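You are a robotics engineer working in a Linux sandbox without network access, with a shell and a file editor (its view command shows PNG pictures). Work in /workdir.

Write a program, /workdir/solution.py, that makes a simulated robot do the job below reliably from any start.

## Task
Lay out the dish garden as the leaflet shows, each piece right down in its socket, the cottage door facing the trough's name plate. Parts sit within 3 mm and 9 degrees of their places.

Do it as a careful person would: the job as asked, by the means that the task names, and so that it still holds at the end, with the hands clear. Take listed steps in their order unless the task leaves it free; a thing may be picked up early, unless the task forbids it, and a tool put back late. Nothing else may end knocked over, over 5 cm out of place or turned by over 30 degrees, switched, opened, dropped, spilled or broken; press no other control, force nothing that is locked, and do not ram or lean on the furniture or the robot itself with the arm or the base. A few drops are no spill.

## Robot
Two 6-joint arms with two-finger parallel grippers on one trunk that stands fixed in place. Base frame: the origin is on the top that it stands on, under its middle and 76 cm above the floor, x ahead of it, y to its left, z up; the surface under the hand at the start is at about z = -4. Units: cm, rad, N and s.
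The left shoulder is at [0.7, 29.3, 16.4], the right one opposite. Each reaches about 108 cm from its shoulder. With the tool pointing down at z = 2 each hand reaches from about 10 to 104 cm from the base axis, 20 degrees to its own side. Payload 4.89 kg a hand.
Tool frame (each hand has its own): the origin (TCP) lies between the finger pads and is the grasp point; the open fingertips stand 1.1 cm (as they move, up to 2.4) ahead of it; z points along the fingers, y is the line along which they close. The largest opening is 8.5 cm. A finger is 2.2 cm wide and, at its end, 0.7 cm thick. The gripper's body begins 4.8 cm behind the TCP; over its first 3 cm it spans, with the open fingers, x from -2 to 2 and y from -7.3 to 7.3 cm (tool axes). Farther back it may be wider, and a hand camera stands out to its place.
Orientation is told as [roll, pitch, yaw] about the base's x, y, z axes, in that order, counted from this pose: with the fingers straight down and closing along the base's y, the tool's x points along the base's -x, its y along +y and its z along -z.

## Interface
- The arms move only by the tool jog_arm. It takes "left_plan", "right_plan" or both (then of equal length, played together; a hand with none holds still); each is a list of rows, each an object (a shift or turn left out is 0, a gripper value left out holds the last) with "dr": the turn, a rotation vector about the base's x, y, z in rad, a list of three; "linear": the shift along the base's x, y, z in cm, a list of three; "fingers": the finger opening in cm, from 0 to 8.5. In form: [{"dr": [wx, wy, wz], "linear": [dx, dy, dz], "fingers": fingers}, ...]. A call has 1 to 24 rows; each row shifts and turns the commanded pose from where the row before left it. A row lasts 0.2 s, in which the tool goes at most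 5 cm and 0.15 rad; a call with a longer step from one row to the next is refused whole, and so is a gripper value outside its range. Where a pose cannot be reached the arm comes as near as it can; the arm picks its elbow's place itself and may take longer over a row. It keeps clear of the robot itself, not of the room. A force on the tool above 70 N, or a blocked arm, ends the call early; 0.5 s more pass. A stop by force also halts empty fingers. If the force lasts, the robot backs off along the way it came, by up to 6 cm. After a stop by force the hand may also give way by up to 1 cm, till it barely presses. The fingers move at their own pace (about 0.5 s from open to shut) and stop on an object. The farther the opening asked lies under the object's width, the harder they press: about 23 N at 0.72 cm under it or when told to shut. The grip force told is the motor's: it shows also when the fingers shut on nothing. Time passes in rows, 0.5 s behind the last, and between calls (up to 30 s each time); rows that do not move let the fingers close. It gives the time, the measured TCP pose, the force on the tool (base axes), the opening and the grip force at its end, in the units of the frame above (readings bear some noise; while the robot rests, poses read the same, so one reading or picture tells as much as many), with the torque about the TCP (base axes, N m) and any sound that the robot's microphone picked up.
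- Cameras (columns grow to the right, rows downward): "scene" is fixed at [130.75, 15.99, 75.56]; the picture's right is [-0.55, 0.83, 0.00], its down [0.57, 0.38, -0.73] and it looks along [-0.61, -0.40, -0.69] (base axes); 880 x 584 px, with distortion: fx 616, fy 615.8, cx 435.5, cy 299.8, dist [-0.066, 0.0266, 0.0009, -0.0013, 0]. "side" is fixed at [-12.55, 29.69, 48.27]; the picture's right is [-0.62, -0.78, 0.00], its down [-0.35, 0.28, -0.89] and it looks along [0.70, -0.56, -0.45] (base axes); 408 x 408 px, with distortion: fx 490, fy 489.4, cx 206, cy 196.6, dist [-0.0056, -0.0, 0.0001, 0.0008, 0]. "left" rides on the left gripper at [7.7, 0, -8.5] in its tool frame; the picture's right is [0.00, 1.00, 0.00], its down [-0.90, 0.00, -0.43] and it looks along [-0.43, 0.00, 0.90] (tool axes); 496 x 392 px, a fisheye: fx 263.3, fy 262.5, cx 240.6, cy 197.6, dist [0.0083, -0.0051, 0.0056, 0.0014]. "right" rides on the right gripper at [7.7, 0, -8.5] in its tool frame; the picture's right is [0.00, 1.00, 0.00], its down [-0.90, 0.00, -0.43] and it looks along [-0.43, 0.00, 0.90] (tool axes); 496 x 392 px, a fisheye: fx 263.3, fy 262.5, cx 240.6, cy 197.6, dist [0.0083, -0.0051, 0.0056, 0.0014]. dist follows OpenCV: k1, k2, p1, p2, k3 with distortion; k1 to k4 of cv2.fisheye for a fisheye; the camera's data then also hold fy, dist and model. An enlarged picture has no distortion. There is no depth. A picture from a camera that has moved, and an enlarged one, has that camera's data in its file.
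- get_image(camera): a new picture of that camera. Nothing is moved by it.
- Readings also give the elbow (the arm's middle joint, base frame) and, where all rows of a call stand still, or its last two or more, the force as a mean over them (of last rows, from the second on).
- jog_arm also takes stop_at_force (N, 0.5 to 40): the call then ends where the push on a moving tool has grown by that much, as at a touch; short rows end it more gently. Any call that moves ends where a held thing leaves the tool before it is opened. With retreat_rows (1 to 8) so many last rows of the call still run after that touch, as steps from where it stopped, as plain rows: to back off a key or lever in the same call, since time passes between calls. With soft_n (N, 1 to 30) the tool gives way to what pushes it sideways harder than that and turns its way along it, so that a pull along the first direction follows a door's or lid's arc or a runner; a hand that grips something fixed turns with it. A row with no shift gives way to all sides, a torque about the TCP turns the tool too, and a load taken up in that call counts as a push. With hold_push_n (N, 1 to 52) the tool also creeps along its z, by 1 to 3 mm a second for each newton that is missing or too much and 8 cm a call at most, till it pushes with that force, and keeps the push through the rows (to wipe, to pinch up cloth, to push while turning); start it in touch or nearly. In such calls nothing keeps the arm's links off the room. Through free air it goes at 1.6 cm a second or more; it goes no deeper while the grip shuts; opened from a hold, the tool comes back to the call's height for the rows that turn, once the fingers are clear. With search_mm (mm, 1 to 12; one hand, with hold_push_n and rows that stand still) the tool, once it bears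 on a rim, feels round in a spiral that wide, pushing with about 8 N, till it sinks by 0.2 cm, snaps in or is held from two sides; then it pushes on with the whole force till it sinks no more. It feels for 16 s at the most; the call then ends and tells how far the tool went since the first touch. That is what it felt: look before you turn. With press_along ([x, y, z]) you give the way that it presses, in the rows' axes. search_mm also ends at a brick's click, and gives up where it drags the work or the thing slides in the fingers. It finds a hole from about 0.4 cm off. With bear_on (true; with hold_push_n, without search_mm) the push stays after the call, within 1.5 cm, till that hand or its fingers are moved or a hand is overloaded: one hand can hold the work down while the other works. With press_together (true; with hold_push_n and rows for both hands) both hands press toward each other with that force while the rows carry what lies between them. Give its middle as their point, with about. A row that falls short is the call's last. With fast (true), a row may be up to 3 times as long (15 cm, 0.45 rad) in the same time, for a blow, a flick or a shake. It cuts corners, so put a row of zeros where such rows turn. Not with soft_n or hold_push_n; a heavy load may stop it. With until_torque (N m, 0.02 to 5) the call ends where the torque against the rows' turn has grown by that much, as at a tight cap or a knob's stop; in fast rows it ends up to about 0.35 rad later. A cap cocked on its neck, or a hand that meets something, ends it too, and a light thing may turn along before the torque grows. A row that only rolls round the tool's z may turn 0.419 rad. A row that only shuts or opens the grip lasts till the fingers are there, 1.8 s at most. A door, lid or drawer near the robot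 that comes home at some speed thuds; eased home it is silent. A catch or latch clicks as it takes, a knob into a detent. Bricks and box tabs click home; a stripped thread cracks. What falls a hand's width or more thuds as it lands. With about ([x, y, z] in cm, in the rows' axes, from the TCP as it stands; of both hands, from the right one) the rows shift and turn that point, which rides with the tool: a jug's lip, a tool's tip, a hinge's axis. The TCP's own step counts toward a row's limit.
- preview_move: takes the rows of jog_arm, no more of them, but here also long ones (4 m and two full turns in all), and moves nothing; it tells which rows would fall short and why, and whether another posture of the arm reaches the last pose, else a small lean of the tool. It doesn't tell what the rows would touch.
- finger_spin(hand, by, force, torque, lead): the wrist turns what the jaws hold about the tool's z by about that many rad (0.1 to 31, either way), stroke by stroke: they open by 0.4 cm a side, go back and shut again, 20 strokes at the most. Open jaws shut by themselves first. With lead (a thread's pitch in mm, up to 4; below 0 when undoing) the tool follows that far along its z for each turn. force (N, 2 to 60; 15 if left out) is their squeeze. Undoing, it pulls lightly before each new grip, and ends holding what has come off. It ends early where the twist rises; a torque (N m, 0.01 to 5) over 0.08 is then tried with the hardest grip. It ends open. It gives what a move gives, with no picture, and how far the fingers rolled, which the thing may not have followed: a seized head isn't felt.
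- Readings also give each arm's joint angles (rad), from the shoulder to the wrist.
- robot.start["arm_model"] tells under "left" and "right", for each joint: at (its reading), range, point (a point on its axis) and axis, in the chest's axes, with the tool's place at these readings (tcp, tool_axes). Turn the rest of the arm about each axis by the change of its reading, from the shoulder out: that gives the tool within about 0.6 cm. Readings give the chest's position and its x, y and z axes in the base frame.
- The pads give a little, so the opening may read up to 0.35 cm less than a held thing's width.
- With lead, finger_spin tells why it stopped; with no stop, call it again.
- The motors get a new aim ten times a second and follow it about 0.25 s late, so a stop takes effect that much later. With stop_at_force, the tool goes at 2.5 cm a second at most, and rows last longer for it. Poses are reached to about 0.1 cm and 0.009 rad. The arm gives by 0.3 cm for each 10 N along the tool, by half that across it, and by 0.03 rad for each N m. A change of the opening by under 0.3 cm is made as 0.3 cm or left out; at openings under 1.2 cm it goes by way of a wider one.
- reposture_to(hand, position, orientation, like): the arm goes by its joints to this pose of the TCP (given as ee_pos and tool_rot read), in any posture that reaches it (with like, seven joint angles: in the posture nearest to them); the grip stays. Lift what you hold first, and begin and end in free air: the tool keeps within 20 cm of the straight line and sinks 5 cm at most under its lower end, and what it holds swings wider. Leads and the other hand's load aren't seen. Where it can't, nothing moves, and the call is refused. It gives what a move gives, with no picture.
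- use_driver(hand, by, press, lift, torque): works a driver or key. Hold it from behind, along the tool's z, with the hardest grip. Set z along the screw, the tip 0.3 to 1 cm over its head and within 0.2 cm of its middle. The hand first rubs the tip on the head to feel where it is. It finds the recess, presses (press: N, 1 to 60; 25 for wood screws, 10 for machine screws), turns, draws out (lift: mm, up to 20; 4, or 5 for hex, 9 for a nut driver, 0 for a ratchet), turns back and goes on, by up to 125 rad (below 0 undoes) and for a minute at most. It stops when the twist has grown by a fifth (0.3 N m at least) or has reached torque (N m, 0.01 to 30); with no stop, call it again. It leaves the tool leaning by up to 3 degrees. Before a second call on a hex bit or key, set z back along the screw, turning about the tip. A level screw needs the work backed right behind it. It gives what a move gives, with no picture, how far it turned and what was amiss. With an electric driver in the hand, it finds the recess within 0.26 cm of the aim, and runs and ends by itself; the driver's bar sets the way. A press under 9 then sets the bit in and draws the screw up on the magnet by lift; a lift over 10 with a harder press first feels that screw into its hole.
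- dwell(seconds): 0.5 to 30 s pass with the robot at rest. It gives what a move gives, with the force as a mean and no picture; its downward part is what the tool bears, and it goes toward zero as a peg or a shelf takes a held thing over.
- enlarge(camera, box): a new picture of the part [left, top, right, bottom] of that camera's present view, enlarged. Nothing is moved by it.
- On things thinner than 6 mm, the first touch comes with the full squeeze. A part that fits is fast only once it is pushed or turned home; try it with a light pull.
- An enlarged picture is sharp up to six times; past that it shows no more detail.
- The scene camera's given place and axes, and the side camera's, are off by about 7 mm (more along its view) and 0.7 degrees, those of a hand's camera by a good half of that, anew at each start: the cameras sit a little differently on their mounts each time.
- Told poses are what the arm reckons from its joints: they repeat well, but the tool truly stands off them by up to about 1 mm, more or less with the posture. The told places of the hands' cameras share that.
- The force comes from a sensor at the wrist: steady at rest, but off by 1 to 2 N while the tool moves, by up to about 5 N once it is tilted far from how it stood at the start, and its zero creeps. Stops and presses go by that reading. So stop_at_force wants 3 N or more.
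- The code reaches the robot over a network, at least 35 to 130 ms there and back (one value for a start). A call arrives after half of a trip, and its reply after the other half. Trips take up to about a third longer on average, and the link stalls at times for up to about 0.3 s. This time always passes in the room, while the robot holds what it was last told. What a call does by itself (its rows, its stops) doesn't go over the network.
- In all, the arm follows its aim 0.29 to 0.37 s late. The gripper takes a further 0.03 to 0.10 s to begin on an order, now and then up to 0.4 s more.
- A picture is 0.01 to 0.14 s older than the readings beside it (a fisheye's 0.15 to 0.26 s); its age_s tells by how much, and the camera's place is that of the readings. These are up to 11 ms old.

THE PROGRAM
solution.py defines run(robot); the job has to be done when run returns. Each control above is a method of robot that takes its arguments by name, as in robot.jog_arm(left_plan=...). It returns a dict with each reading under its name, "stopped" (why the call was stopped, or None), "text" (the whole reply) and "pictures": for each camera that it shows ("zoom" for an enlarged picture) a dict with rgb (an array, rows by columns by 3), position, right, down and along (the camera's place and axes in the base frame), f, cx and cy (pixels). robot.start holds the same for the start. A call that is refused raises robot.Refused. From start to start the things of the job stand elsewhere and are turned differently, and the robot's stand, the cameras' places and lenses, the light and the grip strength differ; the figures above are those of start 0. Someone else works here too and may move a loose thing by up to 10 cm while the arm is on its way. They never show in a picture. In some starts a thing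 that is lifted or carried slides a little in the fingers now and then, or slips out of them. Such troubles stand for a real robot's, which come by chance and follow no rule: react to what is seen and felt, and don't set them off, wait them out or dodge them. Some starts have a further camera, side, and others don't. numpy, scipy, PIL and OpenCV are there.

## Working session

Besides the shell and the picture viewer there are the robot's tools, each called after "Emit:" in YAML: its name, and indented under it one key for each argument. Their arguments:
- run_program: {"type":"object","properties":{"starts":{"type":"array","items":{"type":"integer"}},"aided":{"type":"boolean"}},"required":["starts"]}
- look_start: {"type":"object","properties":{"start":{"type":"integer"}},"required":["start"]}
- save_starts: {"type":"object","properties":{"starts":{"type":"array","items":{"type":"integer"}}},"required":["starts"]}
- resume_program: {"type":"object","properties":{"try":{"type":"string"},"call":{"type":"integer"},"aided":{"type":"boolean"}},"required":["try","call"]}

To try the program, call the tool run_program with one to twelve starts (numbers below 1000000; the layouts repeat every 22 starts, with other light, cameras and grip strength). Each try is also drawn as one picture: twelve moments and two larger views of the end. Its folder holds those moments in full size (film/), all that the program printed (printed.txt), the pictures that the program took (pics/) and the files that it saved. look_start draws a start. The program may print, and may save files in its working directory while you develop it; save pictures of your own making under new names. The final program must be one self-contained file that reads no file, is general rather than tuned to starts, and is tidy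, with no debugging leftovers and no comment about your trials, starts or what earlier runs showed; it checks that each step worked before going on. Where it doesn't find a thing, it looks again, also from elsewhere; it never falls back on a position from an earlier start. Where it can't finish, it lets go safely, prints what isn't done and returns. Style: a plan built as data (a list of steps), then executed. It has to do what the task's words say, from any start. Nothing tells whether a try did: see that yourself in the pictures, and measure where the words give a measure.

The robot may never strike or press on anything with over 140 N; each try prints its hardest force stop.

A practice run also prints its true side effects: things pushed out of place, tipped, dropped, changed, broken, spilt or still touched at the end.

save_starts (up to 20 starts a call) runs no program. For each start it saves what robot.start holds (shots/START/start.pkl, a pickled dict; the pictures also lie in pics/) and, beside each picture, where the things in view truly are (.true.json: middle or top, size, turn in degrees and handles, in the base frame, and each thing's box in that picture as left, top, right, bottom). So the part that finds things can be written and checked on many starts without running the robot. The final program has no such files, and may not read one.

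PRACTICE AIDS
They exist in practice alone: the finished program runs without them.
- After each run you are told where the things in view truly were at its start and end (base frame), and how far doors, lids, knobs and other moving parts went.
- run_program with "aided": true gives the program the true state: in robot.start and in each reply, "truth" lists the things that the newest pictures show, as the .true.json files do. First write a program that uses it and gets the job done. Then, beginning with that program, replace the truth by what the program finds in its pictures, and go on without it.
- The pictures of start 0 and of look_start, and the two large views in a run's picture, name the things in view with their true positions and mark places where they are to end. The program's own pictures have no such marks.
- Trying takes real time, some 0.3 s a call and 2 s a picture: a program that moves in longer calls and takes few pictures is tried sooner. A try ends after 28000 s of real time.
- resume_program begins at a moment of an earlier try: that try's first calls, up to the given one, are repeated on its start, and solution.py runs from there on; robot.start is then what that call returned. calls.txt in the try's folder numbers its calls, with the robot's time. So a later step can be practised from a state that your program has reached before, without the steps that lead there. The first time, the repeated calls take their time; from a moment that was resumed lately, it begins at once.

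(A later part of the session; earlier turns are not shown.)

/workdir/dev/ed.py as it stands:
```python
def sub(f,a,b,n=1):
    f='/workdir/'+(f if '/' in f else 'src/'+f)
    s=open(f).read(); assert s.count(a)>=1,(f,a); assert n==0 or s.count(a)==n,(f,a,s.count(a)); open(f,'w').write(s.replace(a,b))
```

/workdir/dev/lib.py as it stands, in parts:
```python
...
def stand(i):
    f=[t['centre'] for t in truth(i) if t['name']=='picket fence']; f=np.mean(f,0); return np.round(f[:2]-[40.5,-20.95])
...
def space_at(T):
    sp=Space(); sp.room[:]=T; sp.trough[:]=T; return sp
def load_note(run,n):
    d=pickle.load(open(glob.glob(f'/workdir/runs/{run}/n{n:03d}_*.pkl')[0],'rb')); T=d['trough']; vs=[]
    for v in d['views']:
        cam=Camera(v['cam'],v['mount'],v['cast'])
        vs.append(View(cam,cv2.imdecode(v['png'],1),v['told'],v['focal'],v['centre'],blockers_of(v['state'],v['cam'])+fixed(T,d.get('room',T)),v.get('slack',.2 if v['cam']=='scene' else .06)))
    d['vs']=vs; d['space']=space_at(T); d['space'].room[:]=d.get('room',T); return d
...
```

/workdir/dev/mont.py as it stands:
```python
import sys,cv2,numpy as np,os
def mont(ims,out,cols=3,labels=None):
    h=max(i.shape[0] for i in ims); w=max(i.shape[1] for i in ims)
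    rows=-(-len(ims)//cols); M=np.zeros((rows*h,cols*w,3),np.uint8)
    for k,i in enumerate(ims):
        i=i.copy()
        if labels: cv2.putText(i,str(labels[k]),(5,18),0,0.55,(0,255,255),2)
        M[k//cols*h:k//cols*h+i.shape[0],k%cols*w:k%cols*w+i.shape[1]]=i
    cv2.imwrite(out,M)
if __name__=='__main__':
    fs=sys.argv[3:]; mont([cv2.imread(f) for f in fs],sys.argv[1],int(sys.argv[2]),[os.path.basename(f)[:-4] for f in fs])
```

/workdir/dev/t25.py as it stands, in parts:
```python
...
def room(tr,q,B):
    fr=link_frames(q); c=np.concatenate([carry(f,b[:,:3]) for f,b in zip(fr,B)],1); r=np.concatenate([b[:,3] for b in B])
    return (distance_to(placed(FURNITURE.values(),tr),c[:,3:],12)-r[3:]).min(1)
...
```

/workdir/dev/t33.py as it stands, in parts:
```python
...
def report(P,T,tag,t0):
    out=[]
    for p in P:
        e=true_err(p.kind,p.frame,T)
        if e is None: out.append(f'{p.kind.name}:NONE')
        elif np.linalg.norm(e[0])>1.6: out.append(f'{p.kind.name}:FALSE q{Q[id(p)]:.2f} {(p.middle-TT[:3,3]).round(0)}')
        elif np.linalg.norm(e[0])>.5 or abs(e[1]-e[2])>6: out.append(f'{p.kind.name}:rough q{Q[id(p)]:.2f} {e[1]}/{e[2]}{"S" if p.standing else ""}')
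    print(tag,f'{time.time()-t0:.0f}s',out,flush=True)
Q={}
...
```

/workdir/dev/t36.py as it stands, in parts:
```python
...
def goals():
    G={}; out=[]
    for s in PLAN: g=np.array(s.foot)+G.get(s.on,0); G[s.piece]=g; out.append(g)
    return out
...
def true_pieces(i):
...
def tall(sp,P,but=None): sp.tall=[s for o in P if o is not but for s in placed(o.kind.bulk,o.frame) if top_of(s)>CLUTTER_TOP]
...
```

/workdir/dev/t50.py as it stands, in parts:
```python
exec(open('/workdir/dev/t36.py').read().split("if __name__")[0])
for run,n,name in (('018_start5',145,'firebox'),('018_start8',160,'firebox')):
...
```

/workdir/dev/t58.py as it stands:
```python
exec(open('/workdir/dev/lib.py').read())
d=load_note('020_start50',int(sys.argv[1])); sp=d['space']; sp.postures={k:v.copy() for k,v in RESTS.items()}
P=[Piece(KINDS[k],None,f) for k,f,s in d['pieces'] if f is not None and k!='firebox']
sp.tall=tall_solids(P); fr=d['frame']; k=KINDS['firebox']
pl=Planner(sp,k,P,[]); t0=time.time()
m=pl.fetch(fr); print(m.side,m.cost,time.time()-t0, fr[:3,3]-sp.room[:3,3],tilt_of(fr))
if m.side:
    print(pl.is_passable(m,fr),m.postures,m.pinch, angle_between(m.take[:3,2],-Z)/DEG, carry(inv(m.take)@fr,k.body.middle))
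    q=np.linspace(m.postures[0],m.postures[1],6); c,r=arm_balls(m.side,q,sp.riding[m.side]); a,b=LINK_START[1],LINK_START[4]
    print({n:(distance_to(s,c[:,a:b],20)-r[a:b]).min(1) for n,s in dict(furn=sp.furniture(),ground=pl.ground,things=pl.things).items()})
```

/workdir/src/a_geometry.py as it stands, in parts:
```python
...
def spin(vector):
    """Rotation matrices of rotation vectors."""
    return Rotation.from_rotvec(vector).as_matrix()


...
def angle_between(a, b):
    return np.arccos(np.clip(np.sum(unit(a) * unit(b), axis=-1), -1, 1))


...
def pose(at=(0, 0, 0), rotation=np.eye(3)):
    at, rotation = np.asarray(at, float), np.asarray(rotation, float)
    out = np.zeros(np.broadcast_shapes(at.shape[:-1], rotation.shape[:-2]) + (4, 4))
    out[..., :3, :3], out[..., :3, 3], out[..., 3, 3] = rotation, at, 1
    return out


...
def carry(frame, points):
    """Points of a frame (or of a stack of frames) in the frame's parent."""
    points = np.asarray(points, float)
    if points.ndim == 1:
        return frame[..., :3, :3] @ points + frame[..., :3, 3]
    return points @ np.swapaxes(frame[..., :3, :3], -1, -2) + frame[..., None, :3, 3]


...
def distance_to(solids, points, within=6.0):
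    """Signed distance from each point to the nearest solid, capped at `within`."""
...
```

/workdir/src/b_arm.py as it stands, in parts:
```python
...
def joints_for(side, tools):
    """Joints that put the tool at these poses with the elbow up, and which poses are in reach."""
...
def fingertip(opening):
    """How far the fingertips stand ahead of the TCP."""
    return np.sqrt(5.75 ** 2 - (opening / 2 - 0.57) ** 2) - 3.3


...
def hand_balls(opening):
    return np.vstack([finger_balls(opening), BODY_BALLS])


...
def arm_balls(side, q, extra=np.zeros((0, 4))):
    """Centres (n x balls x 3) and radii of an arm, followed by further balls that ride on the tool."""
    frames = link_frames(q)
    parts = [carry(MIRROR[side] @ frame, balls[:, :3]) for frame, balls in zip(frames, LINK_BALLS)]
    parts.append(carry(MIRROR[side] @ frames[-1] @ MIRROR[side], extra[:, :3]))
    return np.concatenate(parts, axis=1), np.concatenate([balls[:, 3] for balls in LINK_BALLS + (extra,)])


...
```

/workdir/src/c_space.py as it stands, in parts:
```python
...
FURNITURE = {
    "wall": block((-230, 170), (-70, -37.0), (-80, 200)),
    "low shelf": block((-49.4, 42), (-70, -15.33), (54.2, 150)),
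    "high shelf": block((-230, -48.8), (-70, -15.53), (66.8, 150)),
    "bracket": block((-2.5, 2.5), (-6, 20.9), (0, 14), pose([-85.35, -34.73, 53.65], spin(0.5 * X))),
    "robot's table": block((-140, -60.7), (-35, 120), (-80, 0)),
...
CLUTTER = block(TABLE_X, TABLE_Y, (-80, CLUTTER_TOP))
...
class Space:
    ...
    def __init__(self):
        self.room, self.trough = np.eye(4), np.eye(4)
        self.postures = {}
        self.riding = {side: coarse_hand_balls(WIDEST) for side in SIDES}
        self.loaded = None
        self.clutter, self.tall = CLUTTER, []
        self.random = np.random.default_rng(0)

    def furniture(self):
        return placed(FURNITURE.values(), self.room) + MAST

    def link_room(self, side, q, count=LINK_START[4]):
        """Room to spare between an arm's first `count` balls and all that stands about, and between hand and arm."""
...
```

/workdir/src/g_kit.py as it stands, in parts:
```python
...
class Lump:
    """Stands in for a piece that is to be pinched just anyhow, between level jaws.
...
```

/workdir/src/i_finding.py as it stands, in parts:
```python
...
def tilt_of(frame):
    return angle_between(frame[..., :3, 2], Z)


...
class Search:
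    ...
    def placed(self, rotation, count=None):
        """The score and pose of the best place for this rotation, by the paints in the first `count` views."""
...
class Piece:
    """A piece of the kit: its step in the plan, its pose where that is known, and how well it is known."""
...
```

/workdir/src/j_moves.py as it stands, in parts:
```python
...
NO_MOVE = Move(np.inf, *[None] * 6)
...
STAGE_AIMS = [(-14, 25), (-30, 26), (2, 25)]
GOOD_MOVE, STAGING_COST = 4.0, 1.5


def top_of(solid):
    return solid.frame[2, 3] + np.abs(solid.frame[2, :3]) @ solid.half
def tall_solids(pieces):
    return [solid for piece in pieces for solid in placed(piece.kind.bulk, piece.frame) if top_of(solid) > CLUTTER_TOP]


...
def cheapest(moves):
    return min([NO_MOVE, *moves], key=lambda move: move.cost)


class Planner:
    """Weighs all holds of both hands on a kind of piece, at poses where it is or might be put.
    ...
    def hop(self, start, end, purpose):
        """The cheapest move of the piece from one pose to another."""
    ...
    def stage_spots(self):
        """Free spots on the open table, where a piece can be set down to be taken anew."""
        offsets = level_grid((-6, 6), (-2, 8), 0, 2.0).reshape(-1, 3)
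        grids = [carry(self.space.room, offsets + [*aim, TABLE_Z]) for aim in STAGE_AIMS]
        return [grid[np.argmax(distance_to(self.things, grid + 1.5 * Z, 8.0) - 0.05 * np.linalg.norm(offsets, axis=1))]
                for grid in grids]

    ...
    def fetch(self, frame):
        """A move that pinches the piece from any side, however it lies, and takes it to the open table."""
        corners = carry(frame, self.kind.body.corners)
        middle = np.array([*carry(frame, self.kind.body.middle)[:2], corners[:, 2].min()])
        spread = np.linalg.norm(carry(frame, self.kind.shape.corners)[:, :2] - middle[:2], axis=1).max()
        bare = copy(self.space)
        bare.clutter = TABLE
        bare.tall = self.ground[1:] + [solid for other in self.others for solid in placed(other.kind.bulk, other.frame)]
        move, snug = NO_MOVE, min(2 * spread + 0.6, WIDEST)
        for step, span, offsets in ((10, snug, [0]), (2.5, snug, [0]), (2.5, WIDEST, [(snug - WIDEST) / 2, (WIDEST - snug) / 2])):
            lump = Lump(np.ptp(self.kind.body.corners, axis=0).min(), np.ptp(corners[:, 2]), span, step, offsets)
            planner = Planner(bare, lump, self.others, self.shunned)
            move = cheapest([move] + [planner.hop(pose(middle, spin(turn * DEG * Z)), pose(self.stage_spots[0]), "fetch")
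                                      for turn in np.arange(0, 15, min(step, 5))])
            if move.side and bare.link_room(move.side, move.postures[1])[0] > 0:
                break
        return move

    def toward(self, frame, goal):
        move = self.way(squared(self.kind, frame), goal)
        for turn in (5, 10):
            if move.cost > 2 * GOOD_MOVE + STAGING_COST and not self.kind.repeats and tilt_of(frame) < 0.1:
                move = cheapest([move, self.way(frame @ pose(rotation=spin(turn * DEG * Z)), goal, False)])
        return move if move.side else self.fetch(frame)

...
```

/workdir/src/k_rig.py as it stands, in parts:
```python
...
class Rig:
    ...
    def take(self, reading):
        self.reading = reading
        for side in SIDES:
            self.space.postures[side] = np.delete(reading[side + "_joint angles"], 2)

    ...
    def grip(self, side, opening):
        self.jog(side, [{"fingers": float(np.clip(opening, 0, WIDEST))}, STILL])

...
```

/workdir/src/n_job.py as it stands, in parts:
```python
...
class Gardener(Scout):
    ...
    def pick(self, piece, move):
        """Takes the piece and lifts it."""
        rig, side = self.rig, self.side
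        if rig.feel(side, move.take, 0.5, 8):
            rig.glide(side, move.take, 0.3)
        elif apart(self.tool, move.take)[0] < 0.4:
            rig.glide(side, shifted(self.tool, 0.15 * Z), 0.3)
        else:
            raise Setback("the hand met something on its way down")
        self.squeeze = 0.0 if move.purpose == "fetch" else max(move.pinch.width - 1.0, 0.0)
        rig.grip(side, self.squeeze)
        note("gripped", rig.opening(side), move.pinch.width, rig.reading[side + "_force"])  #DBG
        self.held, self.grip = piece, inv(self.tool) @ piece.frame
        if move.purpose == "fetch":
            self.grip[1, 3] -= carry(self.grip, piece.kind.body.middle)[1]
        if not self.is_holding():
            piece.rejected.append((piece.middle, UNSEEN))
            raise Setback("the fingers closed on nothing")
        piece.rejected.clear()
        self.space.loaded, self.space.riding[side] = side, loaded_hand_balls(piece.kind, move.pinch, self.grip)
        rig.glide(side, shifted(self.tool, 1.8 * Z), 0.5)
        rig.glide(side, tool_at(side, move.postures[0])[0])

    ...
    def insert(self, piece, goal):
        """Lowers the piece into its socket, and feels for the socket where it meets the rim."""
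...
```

```bash
cd /workdir && cat > dev/t64.py <<'E'
exec(open('/workdir/dev/lib.py').read())
d=load_note('020_start50',31); sp=d['space']; sp.postures={k:v.copy() for k,v in RESTS.items()}
P=[Piece(KINDS[k],None,f) for k,f,s in d['pieces'] if f is not None and k!='firebox']
fr=d['frame']; k=KINDS['firebox']; pl=Planner(sp,k,P,[])
mid=fr[:3,3]+[0,0,1.1]
axes=np.array([spin(az*DEG*Z)@spin(-t*DEG*Y)@TOOL_DOWN for az in np.arange(-180,180,1.) for t in np.arange(20,80,1.)])
a,b=LINK_START[1],LINK_START[4]
for low in (0.10,0.05):
  JOINT_LOW[2]=low
  for off in (0,1,1.5,2,2.8):
    for bite in (0.3,0.6,0.9):
        best=None
        for sg in (-1,1):
            T=pose(mid,axes)@pose([0,sg*off,-(fingertip(2.3+2*off)-bite)])
            q,ok=joints_for('right',T); q=q[ok]; T=T[ok]
            c,r=arm_balls('right',q); g=(distance_to(sp.furniture()+pl.ground,c[:,a:],20)-r[a:]).min(1)
            hb=hand_balls(min(2.3+2*off+.6,8.5)); h=(distance_to(sp.furniture()+pl.ground,carry(T,hb[:,:3]),20)-hb[:,3]).min(1)
            hb=hand_balls(2.3); h2=(distance_to(sp.furniture()+pl.ground,carry(T,hb[:,:3]),20)-hb[:,3]).min(1)
            g[(h<.1)|(h2<0)]=-9; j=g.argmax()
            if best is None or g[j]>best[0]: best=(g[j],q[j],angle_between(T[j,:3,2],-Z)/DEG,h[j],h2[j])
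        print(low,off,bite,*[np.round(x,2) for x in best])
E
python dev/t64.py
```

```text
0.1 0 0.3 -1.01 [0.05 1.58 0.13 2.35 1.99 0.5 ] 43.0 0.23 0.2
0.1 0 0.6 -3.79 [-0.02  1.55  0.11  2.2   1.73  0.26] 32.0 0.11 0.08
0.1 0 0.9 -9.0 [0.06 1.64 0.11 2.49 2.07 0.48] 50.0 -1.05 -1.05
0.1 1 0.3 -0.91 [0.05 1.59 0.13 2.35 2.04 0.56] 44.0 0.18 0.05
0.1 1 0.6 -9.0 [0.07 1.63 0.11 2.44 2.11 0.55] 49.0 -0.97 -0.97
0.1 1 0.9 -9.0 [0.06 1.63 0.1  2.42 2.08 0.53] 48.0 -1.01 -1.01
0.1 1.5 0.3 -2.67 [0.   1.55 0.11 2.19 1.86 0.45] 34.0 0.41 0.01
0.1 1.5 0.6 -9.0 [0.06 1.61 0.12 2.39 2.1  0.57] 47.0 -0.84 -0.84
0.1 1.5 0.9 -9.0 [0.05 1.62 0.1  2.38 2.07 0.56] 46.0 -0.74 -0.74
0.1 2 0.3 -9.0 [0.07 1.63 0.1  2.39 2.16 0.61] 49.0 -0.93 -0.93
0.1 2 0.6 -9.0 [0.06 1.63 0.1  2.39 2.13 0.6 ] 48.0 -0.97 -0.97
0.1 2 0.9 -9.0 [0.06 1.63 0.11 2.41 2.12 0.58] 48.0 -0.69 -0.69
0.1 2.8 0.3 -9.0 [0.06 1.62 0.11 2.36 2.16 0.65] 48.0 -0.88 -0.88
0.1 2.8 0.6 -9.0 [0.06 1.62 0.1  2.35 2.14 0.64] 47.0 -0.56 -0.77
0.1 2.8 0.9 -9.0 [0.05 1.62 0.11 2.37 2.12 0.61] 47.0 -0.76 -0.98
0.05 0 0.3 -0.84 [0.05 1.6  0.09 2.35 2.01 0.51] 44.0 0.22 0.19
0.05 0 0.6 -3.59 [-0.01  1.57  0.06  2.16  1.74  0.27] 32.0 0.11 0.08
0.05 0 0.9 -9.0 [0.06 1.65 0.06 2.43 2.05 0.49] 48.0 -1.07 -1.07
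0.05 1 0.3 -0.86 [0.05 1.6  0.09 2.3  2.03 0.57] 43.0 0.27 0.06
0.05 1 0.6 -9.0 [0.06 1.64 0.07 2.37 2.09 0.56] 47.0 -0.76 -0.76
0.05 1 0.9 -9.0 [0.06 1.63 0.08 2.39 2.07 0.54] 47.0 -0.96 -0.96
0.05 1.5 0.3 -2.67 [0.   1.55 0.11 2.19 1.86 0.45] 34.0 0.41 0.01
0.05 1.5 0.6 -9.0 [0.07 1.65 0.06 2.4  2.13 0.58] 49.0 -1.03 -1.03
0.05 1.5 0.9 -9.0 [0.06 1.65 0.05 2.38 2.11 0.57] 48.0 -1.0 -1.0
0.05 2 0.3 -9.0 [0.06 1.63 0.06 2.33 2.13 0.63] 47.0 -0.82 -0.82
0.05 2 0.6 -9.0 [0.06 1.63 0.08 2.36 2.12 0.61] 47.0 -0.98 -0.98
0.05 2 0.9 -9.0 [0.05 1.64 0.06 2.34 2.09 0.59] 46.0 -0.68 -0.68
0.05 2.8 0.3 -9.0 [0.06 1.63 0.07 2.3  2.14 0.66] 46.0 -0.85 -0.85
0.05 2.8 0.6 -9.0 [0.05 1.62 0.08 2.32 2.13 0.64] 46.0 -0.55 -0.78
0.05 2.8 0.9 -9.0 [0.05 1.63 0.06 2.3  2.1  0.63] 45.0 -0.33 -1.0
```

```bash
cd /workdir && cat > dev/t64.py <<'E'
exec(open('/workdir/dev/lib.py').read())
d=load_note('020_start50',31); sp=d['space']; sp.postures={k:v.copy() for k,v in RESTS.items()}
P=[Piece(KINDS[k],None,f) for k,f,s in d['pieces'] if f is not None and k!='firebox']
fr=d['frame']; k=KINDS['firebox']; pl=Planner(sp,k,P,[])
axes=np.array([spin(az*DEG*Z)@spin(-t*DEG*Y)@TOOL_DOWN for az in np.arange(-90,90,1.) for t in np.arange(20,88,1.)])
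axes=np.concatenate([axes,axes@spin(np.pi*Z)])
a,b=LINK_START[1],LINK_START[4]
for off in (0,1.5,2.8):
  for z in (1.1,1.4,1.7,2.1):
    mid=fr[:3,3]+[0,0,z]
    for bite in (0.3,0.6):
        best=None
        for sg in (-1,1)[:1+(off>0)]:
            T=pose(mid,axes)@pose([0,sg*off,-(fingertip(2.3+2*off)-bite)])
            q,ok=joints_for('right',T); q=q[ok]; T=T[ok]
            c,r=arm_balls('right',q); g1=(distance_to(sp.furniture(),c[:,a:],20)-r[a:]).min(1); g2=(distance_to(pl.ground,c[:,a:],20)-r[a:]).min(1); g=np.minimum(g1,g2)
            hb=hand_balls(min(2.3+2*off+.6,8.5)); h=(distance_to(sp.furniture()+pl.ground,carry(T,hb[:,:3]),20)-hb[:,3]).min(1)
            hb=hand_balls(2.3); h2=(distance_to(sp.furniture()+pl.ground,carry(T,hb[:,:3]),20)-hb[:,3]).min(1)
            g[(h<.1)|(h2<0)]=-9; j=g.argmax()
            if best is None or g[j]>best[0]: best=(g[j],g1[j],g2[j],q[j],angle_between(T[j,:3,2],-Z)/DEG,h[j],h2[j],c[j,27]-sp.room[:3,3])
        print(off,z,bite,*[np.round(x,2) for x in best])
E
python dev/t64.py
```

```text
0 1.1 0.3 -0.8 -0.8 1.93 [ 0.06  1.61  0.12  2.42  2.06 -2.63] 47.0 0.19 0.16 [  7.06 -16.99   8.72]
0 1.1 0.6 -3.79 -3.79 7.17 [-0.02  1.55  0.11  2.2   1.73  0.26] 32.0 0.11 0.08 [  7.59 -23.44  14.07]
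0 1.4 0.3 -0.64 -0.64 0.81 [ 0.07  1.63  0.11  2.46  2.1  -2.63] 50.0 0.46 0.44 [  6.92 -16.21   7.68]
0 1.4 0.6 -1.02 -1.02 1.03 [ 0.07  1.63  0.1   2.45  2.08 -2.64] 49.0 0.27 0.25 [  7.   -16.76   7.88]
0 1.7 0.3 -0.41 -0.41 1.61 [ 0.07  1.62  0.1   2.44  2.09 -2.62] 49.0 0.64 0.74 [  7.02 -16.39   8.45]
0 1.7 0.6 -0.87 -0.87 1.33 [ 0.07  1.62  0.11  2.45  2.08 -2.64] 49.0 0.57 0.55 [  7.   -16.76   8.18]
0 2.1 0.3 -0.21 -0.21 2.01 [ 0.07  1.61  0.12  2.44  2.09 -2.62] 49.0 0.96 1.06 [  7.02 -16.39   8.85]
0 2.1 0.6 -0.59 -0.59 2.23 [0.06 1.61 0.11 2.43 2.07 0.51] 48.0 0.14 0.14 [  7.1  -16.93   9.05]
1.5 1.1 0.3 -2.67 -2.67 6.81 [0.   1.55 0.11 2.19 1.86 0.45] 34.0 0.41 0.01 [  7.58 -21.91  13.62]
1.5 1.1 0.6 -9.0 -1.24 1.77 [0.06 1.61 0.12 2.39 2.1  0.57] 47.0 -0.84 -0.84 [  7.05 -17.37   8.49]
1.5 1.4 0.3 -0.63 -0.63 2.37 [ 0.06  1.6   0.12  2.38  2.11 -2.55] 47.0 0.55 0.22 [  7.08 -16.99   9.07]
1.5 1.4 0.6 -1.04 -1.04 2.55 [ 0.06  1.61  0.11  2.36  2.09 -2.56] 46.0 0.35 0.01 [  7.16 -17.55   9.24]
1.5 1.7 0.3 -0.43 -0.43 3.16 [0.06 1.6  0.11 2.35 2.1  0.6 ] 46.0 0.17 0.17 [  7.18 -17.19   9.83]
1.5 1.7 0.6 -0.83 -0.83 1.48 [ 0.07  1.62  0.1   2.41  2.13 -2.56] 49.0 0.63 0.31 [  7.03 -16.75   8.25]
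1.5 2.1 0.3 -0.15 -0.15 2.18 [ 0.07  1.61  0.1   2.39  2.15 -2.54] 49.0 1.23 0.63 [  7.06 -16.37   8.93]
1.5 2.1 0.6 -0.56 -0.56 2.37 [ 0.06  1.61  0.1   2.38  2.12 -2.56] 48.0 1.04 0.64 [  7.12 -16.94   9.11]
2.8 1.1 0.3 -9.0 -1.14 1.46 [0.06 1.62 0.11 2.36 2.16 0.65] 48.0 -0.88 -0.88 [  7.02 -17.03   8.11]
2.8 1.1 0.6 -9.0 -1.56 1.61 [0.06 1.62 0.1  2.35 2.14 0.64] 47.0 -0.56 -0.77 [  7.08 -17.61   8.26]
2.8 1.4 0.3 -9.0 -0.94 2.24 [0.06 1.61 0.11 2.34 2.15 0.66] 47.0 -0.81 -0.81 [  7.11 -17.23   8.86]
2.8 1.4 0.6 -9.0 -1.42 1.91 [0.06 1.61 0.12 2.36 2.14 0.64] 47.0 -0.55 -0.55 [  7.08 -17.61   8.56]
2.8 1.7 0.3 -0.75 -0.75 3.02 [ 0.06  1.61  0.1   2.31  2.14 -2.48] 46.0 0.93 0.03 [  7.21 -17.43   9.6 ]
2.8 1.7 0.6 -8.84 -8.84 -2.97 [-0.22  1.62  0.33  2.96  0.92  2.78] 65.0 0.19 0.06 [  3.01 -39.74  -0.2 ]
2.8 2.1 0.3 -0.55 -0.55 3.42 [ 0.06  1.59  0.12  2.31  2.14 -2.48] 46.0 1.33 0.43 [  7.21 -17.43  10.  ]
2.8 2.1 0.6 -0.98 -0.98 3.56 [0.05 1.6  0.1  2.3  2.11 0.65] 45.0 0.18 0.18 [  7.28 -18.    10.14]
```

```bash
cd /workdir && cp snap/src_07/g_kit.py src/g_kit.py && python - <<'E'
import sys; sys.path.insert(0,'dev')
from ed import sub
s=open('src/j_moves.py').read()
a=s.index("        move, snug = NO_MOVE"); b=s.index("    def toward(")
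s=s[:a]+'''        for step, give in ((10, 0), (2.5, 0), (2.5, LEAFLET_GIVE)):
            bare.fixtures = {**FURNITURE, "leaflet": placed([FURNITURE["leaflet"]], pose(-give * Y))[0]}
            lump = Lump(np.ptp(self.kind.body.corners, axis=0).min(), np.ptp(corners[:, 2]), min(2 * spread + 0.6, WIDEST), step)
            planner = Planner(bare, lump, self.others, self.shunned)
            move = cheapest(planner.hop(pose(middle, spin(turn * DEG * Z)), pose(self.stage_spots[0]), "fetch")
                            for turn in np.arange(0, 15, min(step, 5)))
            if move.side:
                break
        return move

'''+s[b:]
open('src/j_moves.py','w').write(s)
sub('j_moves.py','''GOOD_MOVE, STAGING_COST = 4.0, 1.5
''','''GOOD_MOVE, STAGING_COST = 4.0, 1.5
# The leaflet is light and loose. Where there is no other way to a piece, the arm may brush it back this far.
LEAFLET_GIVE = 1.3
''')
sub('n_job.py','''        if move.purpose == "fetch":
            self.grip[1, 3] -= carry(self.grip, piece.kind.body.middle)[1]
''','')
sub('c_space.py','self.clutter, self.tall = CLUTTER, []','self.fixtures, self.clutter, self.tall = FURNITURE, CLUTTER, []')
sub('c_space.py','placed(FURNITURE.values(), self.room) + MAST','placed(self.fixtures.values(), self.room) + MAST')
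E
python dev/t58.py 31; (python dev/t36.py 0 1 2 3 4 5 6 7 8 9 10 > dev/o1.txt 2>&1 &) ; timeout 560 python dev/t36.py 11 12 13 14 15 16 17 18 19 20 21 > dev/o2.txt 2>&1; cat dev/o1.txt dev/o2.txt
```

```text
right 7.174941862609967 8.482176542282104 [ 29.49 -14.83  -3.97] 0.00015097625707369728
True [[ 0.06  1.43  0.28  2.42  2.05 -2.65]
 [ 0.06  1.57  0.2   2.48  2.05 -2.65]
 [ 0.65  0.75  1.72  3.18  2.03 -2.67]
 [ 0.65  0.92  1.7   3.33  2.03 -2.67]] Pinch(yaw=0, width=np.float64(2.32), half=0, zs=(np.float64(0.841785027623689), np.float64(1.3228050434086542)), span=np.float64(2.920222644273918)) 47.5 [ 0.09 -0.    2.09]
{'furn': array([ 3.1 ,  2.28,  1.44,  0.61, -0.23, -1.07]), 'ground': array([10.09,  8.4 ,  6.71,  5.01,  3.31,  1.62]), 'things': array([ 3.1 ,  2.28,  1.44,  0.61, -0.23, -1.07])}
0 fern          [ 23. -21.] t85 r w2.4 c8.2 29/20 stage 90 room -0.7  carry n3 len 59/56 top 11 4+0s
0 cottage roof  [-19.   5.] t0 r w5.4 c3.5 30/30  room -0.4  carry n4 len 29/29 top 11 0+0s
0 chimney       [-44.  -4.] t0 r w1.4 c3.0 20/20  room 1.1  carry n4 len 95/52 top 14 1+0s
0 red toadstool [-57.  -5.] t163 r w2.5 c6.5 53/20 stage 90 room 1.3  carry n3 len 52/52 top 10 5+0s
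0 fence         [-39.   2.] t0 r w0.4 c2.1 0/0  room 1.0  carry n4 len 76/50 top 14 1+0s
0 firebox       [ 14. -19.] t90 r w2.3 c8.3 25/20 stage 90 room 1.5  carry n3 len 55/52 top 14 6+0s
0 cpu 39 detours 17
1 cottage       [-38. -20.] t0 r w3.6 c3.7 0/0  room 1.0  carry n4 len 116/49 top 16 4+1s
1 beehive       [30.  7.] t0 r w2.6 c3.9 40/40  room -0.5  carry n3 len 41/40 top 11 0+0s
1 cpu 28 detours 9
2 cottage       [-31. -13.] t0 r w3.6 c1.9 10/10  room 1.0  carry n4 len 93/41 top 12 1+1s
2 cottage roof  [-39. -13.] t0 r w5.4 c2.2 20/20  room 1.0  carry n4 len 81/49 top 12 1+1s
2 chimney       [-41. -18.] t0 r w1.4 c2.8 20/20  room 1.1  carry n4 len 102/50 top 14 1+1s
2 beehive       [ 26. -17.] t0 r w2.6 c3.3 40/40  room -0.0  carry n4 len 42/39 top 14 0+0s
2 fence         [-39.   2.] t0 r w0.4 c2.1 0/0  room 1.0  carry n4 len 76/50 top 14 1+0s
2 cpu 25 detours 11
3 chimney       [-51. -20.] t0 r w1.4 c3.2 40/40  room 2.3  carry n4 len 76/60 top 16 1+1s
3 cpu 21 detours 9
4 cottage       [-38. -21.] t0 r w4.6 c3.0 0/0  room 1.5  carry n4 len 108/49 top 16 1+1s
4 cottage roof  [-25.   8.] t0 r w4.4 c2.7 10/10  room -0.1  carry n3 len 46/38 top 9 1+0s
4 cpu 27 detours 8
5 chimney       [-29.  -1.] t0 r w1.4 c2.9 10/10  room 2.0  carry n4 len 88/37 top 13 1+1s
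5 cpu 35 detours 12
6 nerve plant   [ 12. -20.] t0 r w2.4 c7.8 20/20 stage 0 room -0.1  carry n3 len 51/50 top 10 2+1s
6 cottage roof  [-41. -18.] t0 r w5.4 c2.7 20/20  room 0.1  carry n4 len 102/51 top 10 1+1s
6 fence         [-39.   2.] t0 r w0.4 c2.1 0/0  room 1.0  carry n4 len 76/50 top 14 1+0s
6    NONE firebox [ 29.5  -14.83  -2.8 ] 0 17s
6 cpu 42 detours 11
7 cottage roof  [-38. -18.] t9 r w5.4 c3.5 12/10  room 2.2  carry n4 len 96/50 top 15 1+1s
7 chimney       [-46. -22.] t0 r w1.4 c3.4 10/10  room 3.5  carry n4 len 100/56 top 20 1+1s
7 cpu 24 detours 7
8 beehive       [ 13. -21.] t106 r w2.6 c7.8 27/40 stage 90 room 0.4  carry n3 len 59/53 top 19 4+1s
8 firebox       [17. 18.] t90 r w2.3 c5.2 20/20 stage 90 room 3.8  carry n3 len 32/31 top 9 5+1s
8 cpu 34 detours 11
9 fence         [-39.   2.] t0 r w0.4 c2.1 0/0  room 1.0  carry n4 len 76/50 top 14 1+0s
9 cpu 23 detours 12
10 cottage       [-39. -21.] t0 r w3.6 c2.5 0/0  room 1.8  carry n4 len 108/51 top 15 1+1s
10 cottage roof  [-32. -11.] t0 r w5.4 c2.4 10/10  room 1.7  carry n3 len 84/41 top 11 1+1s
10 cpu 31 detours 10
11 nerve plant   [ 23. -20.] t87 r w2.4 c1.5 40/40 fetch 87 room 0.2  carry n4 len 58/56 top 11 6+0s
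11    NONE fern [29.39  6.73 -2.81] 86 14s
11 fence         [-39.   2.] t0 r w0.4 c2.1 0/0  room 1.0  carry n4 len 76/50 top 14 1+1s
11 cpu 53 detours 12
12 cottage       [-41. -21.] t0 r w3.6 c2.6 0/0  room 1.8  carry n4 len 109/52 top 16 2+1s
12 cpu 34 detours 10
13 bridge        [-55. -18.] t0 l w2.4 c2.0 40/40  room -0.1  carry n4 len 57/54 top 14 0+0s
13 cpu 26 detours 10
14 fern          [ 16. -21.] t0 r w2.4 c1.5 30/30  room -0.0  carry n3 len 22/21 top 11 0+0s
14 cottage       [-40. -20.] t90 r w3.6 c1.8 30/30 fetch 90 room 1.1  carry n3 len 68/51 top 12 9+1s
14 beehive       [ 7. 23.] t106 r w2.6 c9.2 46/60 stage 0 room -0.5  carry n4 len 41/34 top 14 2+0s
14 fence         [-39.   2.] t0 r w0.4 c2.1 0/0  room 1.0  carry n4 len 76/50 top 14 1+0s
14 cpu 36 detours 16
15 nerve plant   [ 22. -20.] t87 r w2.4 c6.8 22/70 stage 0 room -0.4  carry n4 len 56/55 top 11 2+1s
15 cottage roof  [-39. -21.] t0 r w5.4 c3.0 0/0  room 1.9  carry n4 len 98/51 top 14 1+1s
15 chimney       [-49. -19.] t0 r w1.4 c3.1 30/30  room 2.2  carry n4 len 82/58 top 16 1+1s
15 firebox       [ 16. -18.] t35 r w2.3 c4.3 15/20  room -0.5  carry n3 len 40/34 top 15 7+1s
15 cpu 39 detours 11
16 cottage       [-39. -21.] t0 r w3.6 c2.8 0/0  room 1.8  carry n4 len 108/51 top 15 1+1s
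16 chimney       [-27.  -5.] t0 r w1.4 c2.9 10/10  room 2.0  carry n4 len 90/36 top 14 1+1s
16 bridge        [-51.  -9.] t51 l w6.2 c7.2 23/20 stage 90 room -0.6  carry n3 len 53/51 top 13 4+0s
16 cpu 34 detours 13
17 cottage roof  [-42. -18.] t9 l w4.4 c4.4 41/50  room 3.0  carry n4 len 53/50 top 13 8+0s
17 cpu 33 detours 9
18 cottage       [-40. -21.] t0 r w4.6 c2.3 10/10  room 2.2  carry n4 len 91/51 top 14 1+0s
18 lantern post  [-57.  14.] t107 l w2.4 c5.8 57/50 stage 0 room 1.8  carry n3 len 47/45 top 10 2+0s
18 cpu 30 detours 10
19 fern          [ 26. -20.] t0 r w2.4 c3.5 50/50  room -0.6  carry n4 len 27/27 top 10 6+0s
19 cottage       [-40. -21.] t0 r w3.6 c2.4 30/30  room 0.2  carry n4 len 104/51 top 13 1+1s
19 cottage roof  [-48. -21.] t0 r w5.4 c4.3 50/50  room 1.0  carry n3 len 72/59 top 12 10+0s
19 chimney       [-27. -11.] t0 r w1.4 c2.5 0/0  room 1.3  carry n4 len 104/35 top 13 2+1s
19 fence         [-39.   2.] t0 r w0.4 c2.1 0/0  room 1.0  carry n4 len 76/50 top 14 1+0s
19 firebox       [29. -9.] t0 r w2.3 c2.8 33/32 fetch 0 room -0.1  carry n3 len 54/53 top 11 11+0s
19 cpu 57 detours 14
20 cottage       [-39. -18.] t0 r w3.6 c2.5 0/0  room 1.7  carry n4 len 106/50 top 15 1+1s
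20 beehive       [-4. 23.] t106 r w2.6 c5.7 6/10 stage 90 room 4.3  carry n3 len 10/9 top 10 4+0s
20 red toadstool [-25.  -9.] t0 r w2.5 c2.0 10/10  room 1.4  carry n4 len 86/38 top 15 3+1s
20 cpu 27 detours 11
21 cottage       [-40. -21.] t0 r w4.6 c3.0 0/0  room 1.7  carry n4 len 109/51 top 16 2+2s
21 cottage roof  [-31. -12.] t0 r w5.4 c2.4 10/10  room 1.6  carry n3 len 84/40 top 11 1+1s
21 chimney       [-35.   3.] t0 r w1.4 c3.0 0/0  room 0.2  carry n4 len 82/43 top 14 1+1s
21 lantern post  [-57.  -5.] t107 l w2.4 c5.0 3/20 stage 90 room 0.4  carry n3 len 54/52 top 9 6+0s
21 cpu 31 detours 13
```

```bash
cd /workdir && cat > dev/t65.py <<'E'
import sys; a=sys.argv[1:]; sys.argv=sys.argv[:1]
exec(open('/workdir/dev/t36.py').read())
for i in map(int,a):
    tr=pose(O+[*stand(i),0]); sp=space_at(tr); P=true_pieces(i); sp.postures={k:v.copy() for k,v in RESTS.items()}
    G=[tr@pose(g) for g in goals()]
    for n,p in enumerate(P):
        dist=min(np.linalg.norm(p.middle - carry(MIRROR[side], SHOULDER)) for side in SIDES)
        if dist<FAR: continue
        built=[replace(o,frame=g) for o,g in zip(P[:n],G)]; later=copy(sp); later.tall=tall_solids(built); t0=time.time()
        move=Planner(later,p.kind,built,[]).toward(p.frame,G[n]); r=later.link_room(move.side,move.postures[:2]).min() if move.side else -9
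        s=f"{i} {p.kind.name:12s} {(p.middle-tr[:3,3])[:2].round(0)} t{tilt_of(p.frame)/DEG:.0f} d{dist:.0f} later {move.purpose} c{move.cost:.1f} room {r:.1f}"
        if later.tall and (move.purpose in (None,'fetch') or r<0):
            tall(sp,P); pl=Planner(sp,p.kind,[o for o in P if o is not p],[]); m=pl.best(p.frame,None)
            s+=f" | now {m.side} {m.purpose} c{m.cost:.1f}"
            if m.side:
                c,rr=arm_balls(m.side,m.postures[1]); u,v=LINK_START[1],LINK_START[4]
                s+=' '+str({n:round(float((distance_to(x,c[:,u:v],20)-rr[u:v]).min()),1) for n,x in dict(furn=sp.furniture(),ground=pl.ground,things=pl.things).items()})+f' tilt {angle_between(m.take[:3,2],-Z)/DEG:.0f}'
                p.frame=m.put@inv(m.take)@p.frame
        print(s,f'{time.time()-t0:.0f}s',flush=True)
E
(python dev/t65.py 0 1 2 3 26 5 6 7 8 9 10 > dev/o1.txt 2>&1 &) ; timeout 560 python dev/t65.py 11 12 13 14 15 16 17 18 19 20 21 > dev/o2.txt 2>&1; sleep 20; cat dev/o1.txt dev/o2.txt
```

```text
0 nerve plant  [26.  1.] t0 d104 later seat c1.7 room 4.9 0s
0 fern         [ 23. -21.] t85 d99 later stage c8.5 room -0.7 | now right stage c4.8 {'furn': 0.0, 'ground': 11.7, 'things': 0.0} tilt 29 5s
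0 firebox      [ 14. -19.] t90 d90 later stage c8.4 room 1.5 5s
1 nerve plant  [ 30. -17.] t0 d100 later seat c1.9 room 0.4 0s
1 beehive      [30.  7.] t0 d104 later seat c4.0 room -0.5 | now right stage c0.9 {'furn': 9.6, 'ground': 8.0, 'things': 9.6} tilt 30 3s
1 firebox      [24. -1.] t0 d96 later seat c1.3 room 3.1 3s
2 nerve plant  [15. 18.] t0 d100 later seat c1.4 room 5.1 0s
2 beehive      [ 26. -17.] t0 d101 later seat c3.4 room -0.0 | now right stage c1.9 {'furn': 0.5, 'ground': 7.2, 'things': 0.5} tilt 40 3s
2 firebox      [26.  2.] t0 d104 later seat c1.7 room 0.6 2s
3 nerve plant  [26. 20.] t87 d104 later seat c2.7 room 2.9 0s
3 fern         [30. -8.] t0 d100 later seat c1.5 room 5.1 0s
3 beehive      [21. -0.] t0 d93 later seat c2.9 room 2.4 0s
26 nerve plant  [ 31. -10.] t85 d102 later seat c3.1 room 0.0 0s
26 beehive      [16. 15.] t0 d93 later seat c2.8 room 4.6 1s
26 firebox      [18. 11.] t0 d93 later seat c1.2 room 5.1 3s
5 fern         [ 26. -12.] t0 d96 later seat c1.3 room 2.4 0s
6 fern         [25.  3.] t0 d103 later seat c1.5 room 5.1 0s
6 firebox      [ 30. -15.] t0 d105 later None cinf room -9.0 | now right fetch c7.2 {'furn': -0.6, 'ground': 0.5, 'things': -0.6} tilt 50 27s
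7 nerve plant  [26. -8.] t0 d97 later seat c1.7 room 3.9 0s
7 fern         [ 20. -17.] t0 d91 later seat c1.4 room 1.7 0s
7 beehive      [21. 14.] t0 d97 later seat c2.8 room 3.3 0s
8 nerve plant  [26. 12.] t0 d102 later seat c1.7 room 5.1 0s
8 fern         [28. -0.] t0 d101 later seat c1.5 room 5.1 0s
8 firebox      [17. 18.] t90 d97 later stage c5.3 room 3.8 5s
9 nerve plant  [ 8. 14.] t0 d91 later seat c1.3 room 5.1 1s
9 fern         [20.  1.] t0 d98 later seat c1.3 room 5.1 0s
9 beehive      [24. 15.] t0 d106 later seat c3.2 room 0.8 0s
9 firebox      [ 17. -15.] t0 d93 later seat c2.0 room 4.2 3s
10 nerve plant  [31. -3.] t87 d103 later stage c5.1 room 2.2 4s
10 beehive      [20. 13.] t0 d96 later seat c2.8 room 4.3 0s
10 firebox      [ 20. -20.] t0 d91 later seat c1.4 room 2.0 3s
11 nerve plant  [ 23. -20.] t87 d99 later fetch c1.6 room 0.2 | now right fetch c1.6 {'furn': 0.9, 'ground': 8.1, 'things': 0.9} tilt 40 9s
11 fern         [29.  7.] t86 d109 later None cinf room -9.0 | now None None cinf 25s
11 firebox      [17. -1.] t0 d95 later stage c3.9 room 5.1 3s
12 fern         [ 27. -18.] t0 d98 later seat c1.7 room 1.3 0s
12 beehive      [18.  8.] t0 d92 later seat c2.8 room 2.9 0s
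13 nerve plant  [ 26. -22.] t0 d96 later seat c1.9 room 0.9 0s
13 beehive      [31.  2.] t0 d103 later stage c4.9 room 2.0 1s
13 firebox      [27.  8.] t0 d100 later seat c1.3 room 3.2 3s
14 nerve plant  [26. -1.] t0 d104 later seat c1.6 room 3.6 0s
14 fern         [ 16. -21.] t0 d92 later seat c1.7 room -0.0 | now right stage c1.7 {'furn': 0.6, 'ground': 13.7, 'things': 0.6} tilt 30 4s
14 beehive      [ 7. 23.] t106 d92 later stage c9.3 room -0.5 | now right stage c0.6 {'furn': 4.1, 'ground': 10.2, 'things': 4.1} tilt 26 2s
14 firebox      [25. -8.] t0 d102 later seat c2.5 room 2.9 2s
15 nerve plant  [ 22. -20.] t87 d93 later stage c7.0 room -0.4 | now right stage c3.0 {'furn': 0.3, 'ground': 13.8, 'things': 0.3} tilt 22 2s
15 fern         [25. 13.] t0 d100 later seat c1.4 room 5.1 0s
15 beehive      [26.  0.] t0 d98 later seat c3.0 room 0.6 0s
16 fern         [24.  1.] t0 d96 later seat c1.3 room 5.1 0s
16 beehive      [27. 14.] t0 d103 later seat c3.6 room 1.0 0s
17 nerve plant  [18. -8.] t0 d90 later seat c1.6 room 5.1 1s
17 fern         [17. 14.] t0 d95 later seat c1.2 room 5.1 1s
17 beehive      [26.  3.] t0 d99 later seat c3.0 room 1.0 0s
18 nerve plant  [31. 10.] t0 d105 later seat c1.8 room 1.9 0s
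18 beehive      [ 28. -20.] t0 d99 later seat c3.1 room 0.5 5s
18 firebox      [26. -4.] t0 d97 later seat c1.3 room 3.3 3s
19 nerve plant  [12. 14.] t0 d94 later seat c1.3 room 5.1 1s
19 fern         [ 26. -20.] t0 d101 later seat c3.6 room -0.6 | now right fetch c5.6 {'furn': 0.1, 'ground': 6.6, 'things': 0.1} tilt 42 15s
19 firebox      [29. -9.] t0 d105 later fetch c2.8 room -0.1 | now right stage c3.6 {'furn': 0.4, 'ground': 4.8, 'things': 0.4} tilt 40 14s
20 firebox      [15. 14.] t0 d91 later seat c1.2 room 5.1 3s
21 nerve plant  [28. -7.] t0 d99 later seat c1.7 room 3.1 0s
21 fern         [14. 20.] t85 d93 later seat c3.8 room 5.1 0s
21 beehive      [21. -3.] t0 d93 later seat c2.9 room 2.0 0s
21 firebox      [ 21. -17.] t0 d92 later seat c1.3 room 3.0 3s
```

```bash
cd /workdir && grep -n -E "fern|nerve|!" runs/020_start55/out.txt | cut -c1-220 | head -50; grep -n -E "!" runs/020_start62/out.txt | cut -c1-200; cat dev/t59.py
```

```text
16: 16 t48 c27 found nerve plant q 0.85 foot [ 23.28 -17.14  -2.69] tilt 86.8 yaw -53  | TRUE err [ 0.08  0.16 -0.05] tilt 87 yaw 12.0 foot -4.7
18: 18 t48 c27 found fern q 0.50 foot [27.85  4.69 -2.99] tilt 55.6 yaw 60  | TRUE err [0.02 0.03 1.48] tilt 86 yaw -40.0 foot -5.4
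19: 19 t89 c36 study fern q 0.51 foot [28.21  5.04 -3.16] tilt 33.1 yaw 122  | TRUE err [-0.95 -0.11  2.11] tilt 86 yaw -40.0 foot -5.4
20: 20 t89 c36 found fern q 0.70 foot [27.35  4.18 -2.71] tilt 95.7 yaw -137  | TRUE err [ 0.07 -0.25 -0.21] tilt 86 yaw -40.0 foot -5.4
21: 21 t107 c44 study fern q 0.47 foot [28.49  5.75 -3.98] tilt 0.0 yaw -14 S | TRUE err [-0.58 -1.01  1.77] tilt 86 yaw -40.0 foot -5.4
22: 22 t107 c44 found fern q 0.75 foot [27.48  4.27 -2.86] tilt 87.9 yaw 125  | TRUE err [ 0.11 -0.08  0.05] tilt 86 yaw -40.0 foot -5.4
23: 23 t122 c50 study fern q 0.78 foot [27.53  4.34 -2.88] tilt 85.5 yaw 79  | TRUE err [ 0.13 -0.    0.15] tilt 86 yaw -40.0 foot -5.4
24: 24 t122 c50 move fern right fetch w2.40 cost 3.0 tilts 40/40 cam up tip-foot [ 0.18 -0.42  2.12] 
25: 25 t141 c54 confirm fern q 0.85 foot [27.54  4.25 -2.85] tilt 86.3 yaw 86  True | TRUE err [ 0.15 -0.09  0.13] tilt 86 yaw -40.0 foot -5.4
26: 26 t141 c54 move fern right fetch w2.40 cost 2.9 tilts 40/40 cam up tip-foot [ 0.18 -0.42  2.12] 
28: 28 t179 c71 study fern q 0.80 foot [-12.68  25.52  -2.92] tilt 86.5 yaw 146  | TRUE err [0.11 0.08 0.07] tilt 86 yaw 99.0 foot -5.4
36: 36 t230 c98 study nerve plant q 0.83 foot [ 23.24 -17.31  -2.76] tilt 87.3 yaw -24  | TRUE err [ 0.04 -0.02 -0.15] tilt 87 yaw 12.0 foot -4.7
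37: 37 t230 c98 move nerve plant right stage w2.40 cost 7.5 tilts 27/20 cam low tip-foot [0.   0.   1.68] 
38: 38 t238 c101 confirm nerve plant q 0.90 foot [ 23.28 -17.3   -2.77] tilt 86.7 yaw -29  True | TRUE err [ 0.08 -0.   -0.12] tilt 87 yaw 12.0 foot -4.7
39: 39 t238 c101 move nerve plant right stage w2.40 cost 7.3 tilts 28/20 cam low tip-foot [0.   0.   1.68] 
40:   ! 103 None {'the right forearm leant on something, up to 5 N': ''}
41:   ! 105 None {'the right forearm leant on something, up to 5 N': ''}
43: 41 t271 c118 study nerve plant q 0.82 foot [-8.75 32.29 -2.92] tilt 86.9 yaw -12  | TRUE err [ 0.12  0.03 -0.19] tilt 87 yaw -148.0 foot -4.9
44: 42 t271 c118 move nerve plant right seat w2.40 cost 2.1 tilts 57/30 cam low tip-foot [-0.2   0.01  2.03] 
45: 43 t277 c121 confirm nerve plant q 0.79 foot [-8.79 32.44 -2.86] tilt 87.0 yaw -12  True | TRUE err [ 0.08  0.18 -0.13] tilt 87 yaw -148.0 foot -4.9
46: 44 t277 c121 move nerve plant right seat w2.40 cost 2.0 tilts 57/30 cam low tip-foot [-0.2   0.01  2.03] 
48: 46 t300 c133 sight nerve plant q 0.91 foot [-6.02 -5.56  1.39] tilt 0.7 yaw -132  moved [ 0.01 -0.09 -0.04] 0.89 | TRUE err [ 0.02 -0.29 -0.06] tilt 1 yaw 62.0 foot 1.4 REG [('track', 0.9), ('r', 0.87, [-0.02, -0.09]
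50: 48 t311 c140 check nerve plant q 0.73 foot [-5.99 -5.53 -0.58] tilt 0.1 yaw 0  off [ 0.01 -0.03  0.02] | TRUE err [ 0.04 -0.19 -0.03] tilt 0 yaw 62.0 foot -0.6 REG [('track', 0.9), ('s', 0.9, [-0.0, -0.0]), ('r', 0.8
51: 49 t311 c140 move fern left seat w2.40 cost 2.9 tilts 36/50 cam low tip-foot [0.08 0.01 2.4 ] 
52: 50 t329 c146 confirm fern q 0.86 foot [-12.72  25.42  -2.88] tilt 86.7 yaw 143  True | TRUE err [ 0.07 -0.01  0.09] tilt 86 yaw 99.0 foot -5.4
53: 51 t329 c146 move fern left seat w2.40 cost 2.5 tilts 37/50 cam low tip-foot [0.08 0.01 2.4 ] 
55: 53 t352 c158 sight fern q 0.85 foot [ 2.01 -5.55  1.47] tilt 1.4 yaw -79  moved [-0.   -0.07  0.01] 1.40 | TRUE err [ 0.01 -0.01  0.02] tilt 3 yaw 144.0 foot 1.3 REG [('track', 0.93), ('l', 0.91, [0.09, -0.05]), ('s'
57: 55 t363 c165 check fern q 0.88 foot [ 1.99 -5.5  -0.61] tilt 0.1 yaw 0  off [-0.01  0.01 -0.01] | TRUE err [-0.09 -0.05  0.04] tilt 0 yaw 144.0 foot -0.6 REG [('track', 0.94), ('s', 0.94, [-0.0, -0.0]), ('l', 0.91, [
145:   ! 460 stopped in row 3 (right hand): it sank and bears again, or is held from two sides; the commanded pose is now the measured one {}
170:167 t1147 c539 inspect nerve plant q 0.79 foot [-5.98 -5.51 -0.57] tilt 0.5 yaw 0  off [ 0.01 -0.03  0.02] | TRUE err [-0.   -0.16 -0.02] tilt 0 yaw 62.0 foot -0.6
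171:168 t1147 c539 inspect fern q 0.77 foot [ 1.99 -5.5  -0.6 ] tilt 0.6 yaw -0  off [-0.01  0.02 -0.01] | TRUE err [-0.02 -0.01  0.05] tilt 0 yaw 144.0 foot -0.6
66:   ! 199 None {'the right forearm leant on something, up to 6 N': ''}
exec(open('/workdir/dev/lib.py').read())
def nominal(T):
    G={}; out=[]
    for s in LEAFLET: g=np.array(s.foot)+G.get(s.on,0); G[s.piece]=g; out.append(T@pose(g))
    return out
run,n,name=sys.argv[1],int(sys.argv[2]),sys.argv[3]
d=load_note(run,n); sp=d['space']; S=d['state']; sp.postures={s:np.delete(S[s+'_joint angles'],2) for s in SIDES}
P=[Piece(KINDS[k],None,f) for k,f,s in d['pieces'] if f is not None]
me=[p for p in P if p.kind.name==name][0]; me.frame=d['frame']
sp.tall=tall_solids(P); N=nominal(sp.trough)
m=Planner(sp,me.kind,[p for p in P if p is not me],[]).best(me.frame,N[[s.piece for s in LEAFLET].index(name)])
print(m.side,m.purpose,m.cost,m.postures[:2],'now',sp.postures[m.side])
for q in np.linspace(m.postures[0],m.postures[1],3):
    c,r=arm_balls(m.side,q); print('q',q)
    for nm,s in [(a,placed([b],sp.room)) for a,b in FURNITURE.items()]+[(p.kind.name,placed(p.kind.bulk,p.frame)) for p in P]+[('tray',placed(TRAY,sp.trough))]:
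        g=(distance_to(s,c[0],50)-r)[3:LINK_START[4]]
        if g.min()<3: k=g.argmin()+3; print('  ',nm,round(g.min(),2),'ball',k,'room',carry(inv(sp.room),c[0,k]),r[k])
print(LINK_START)
```

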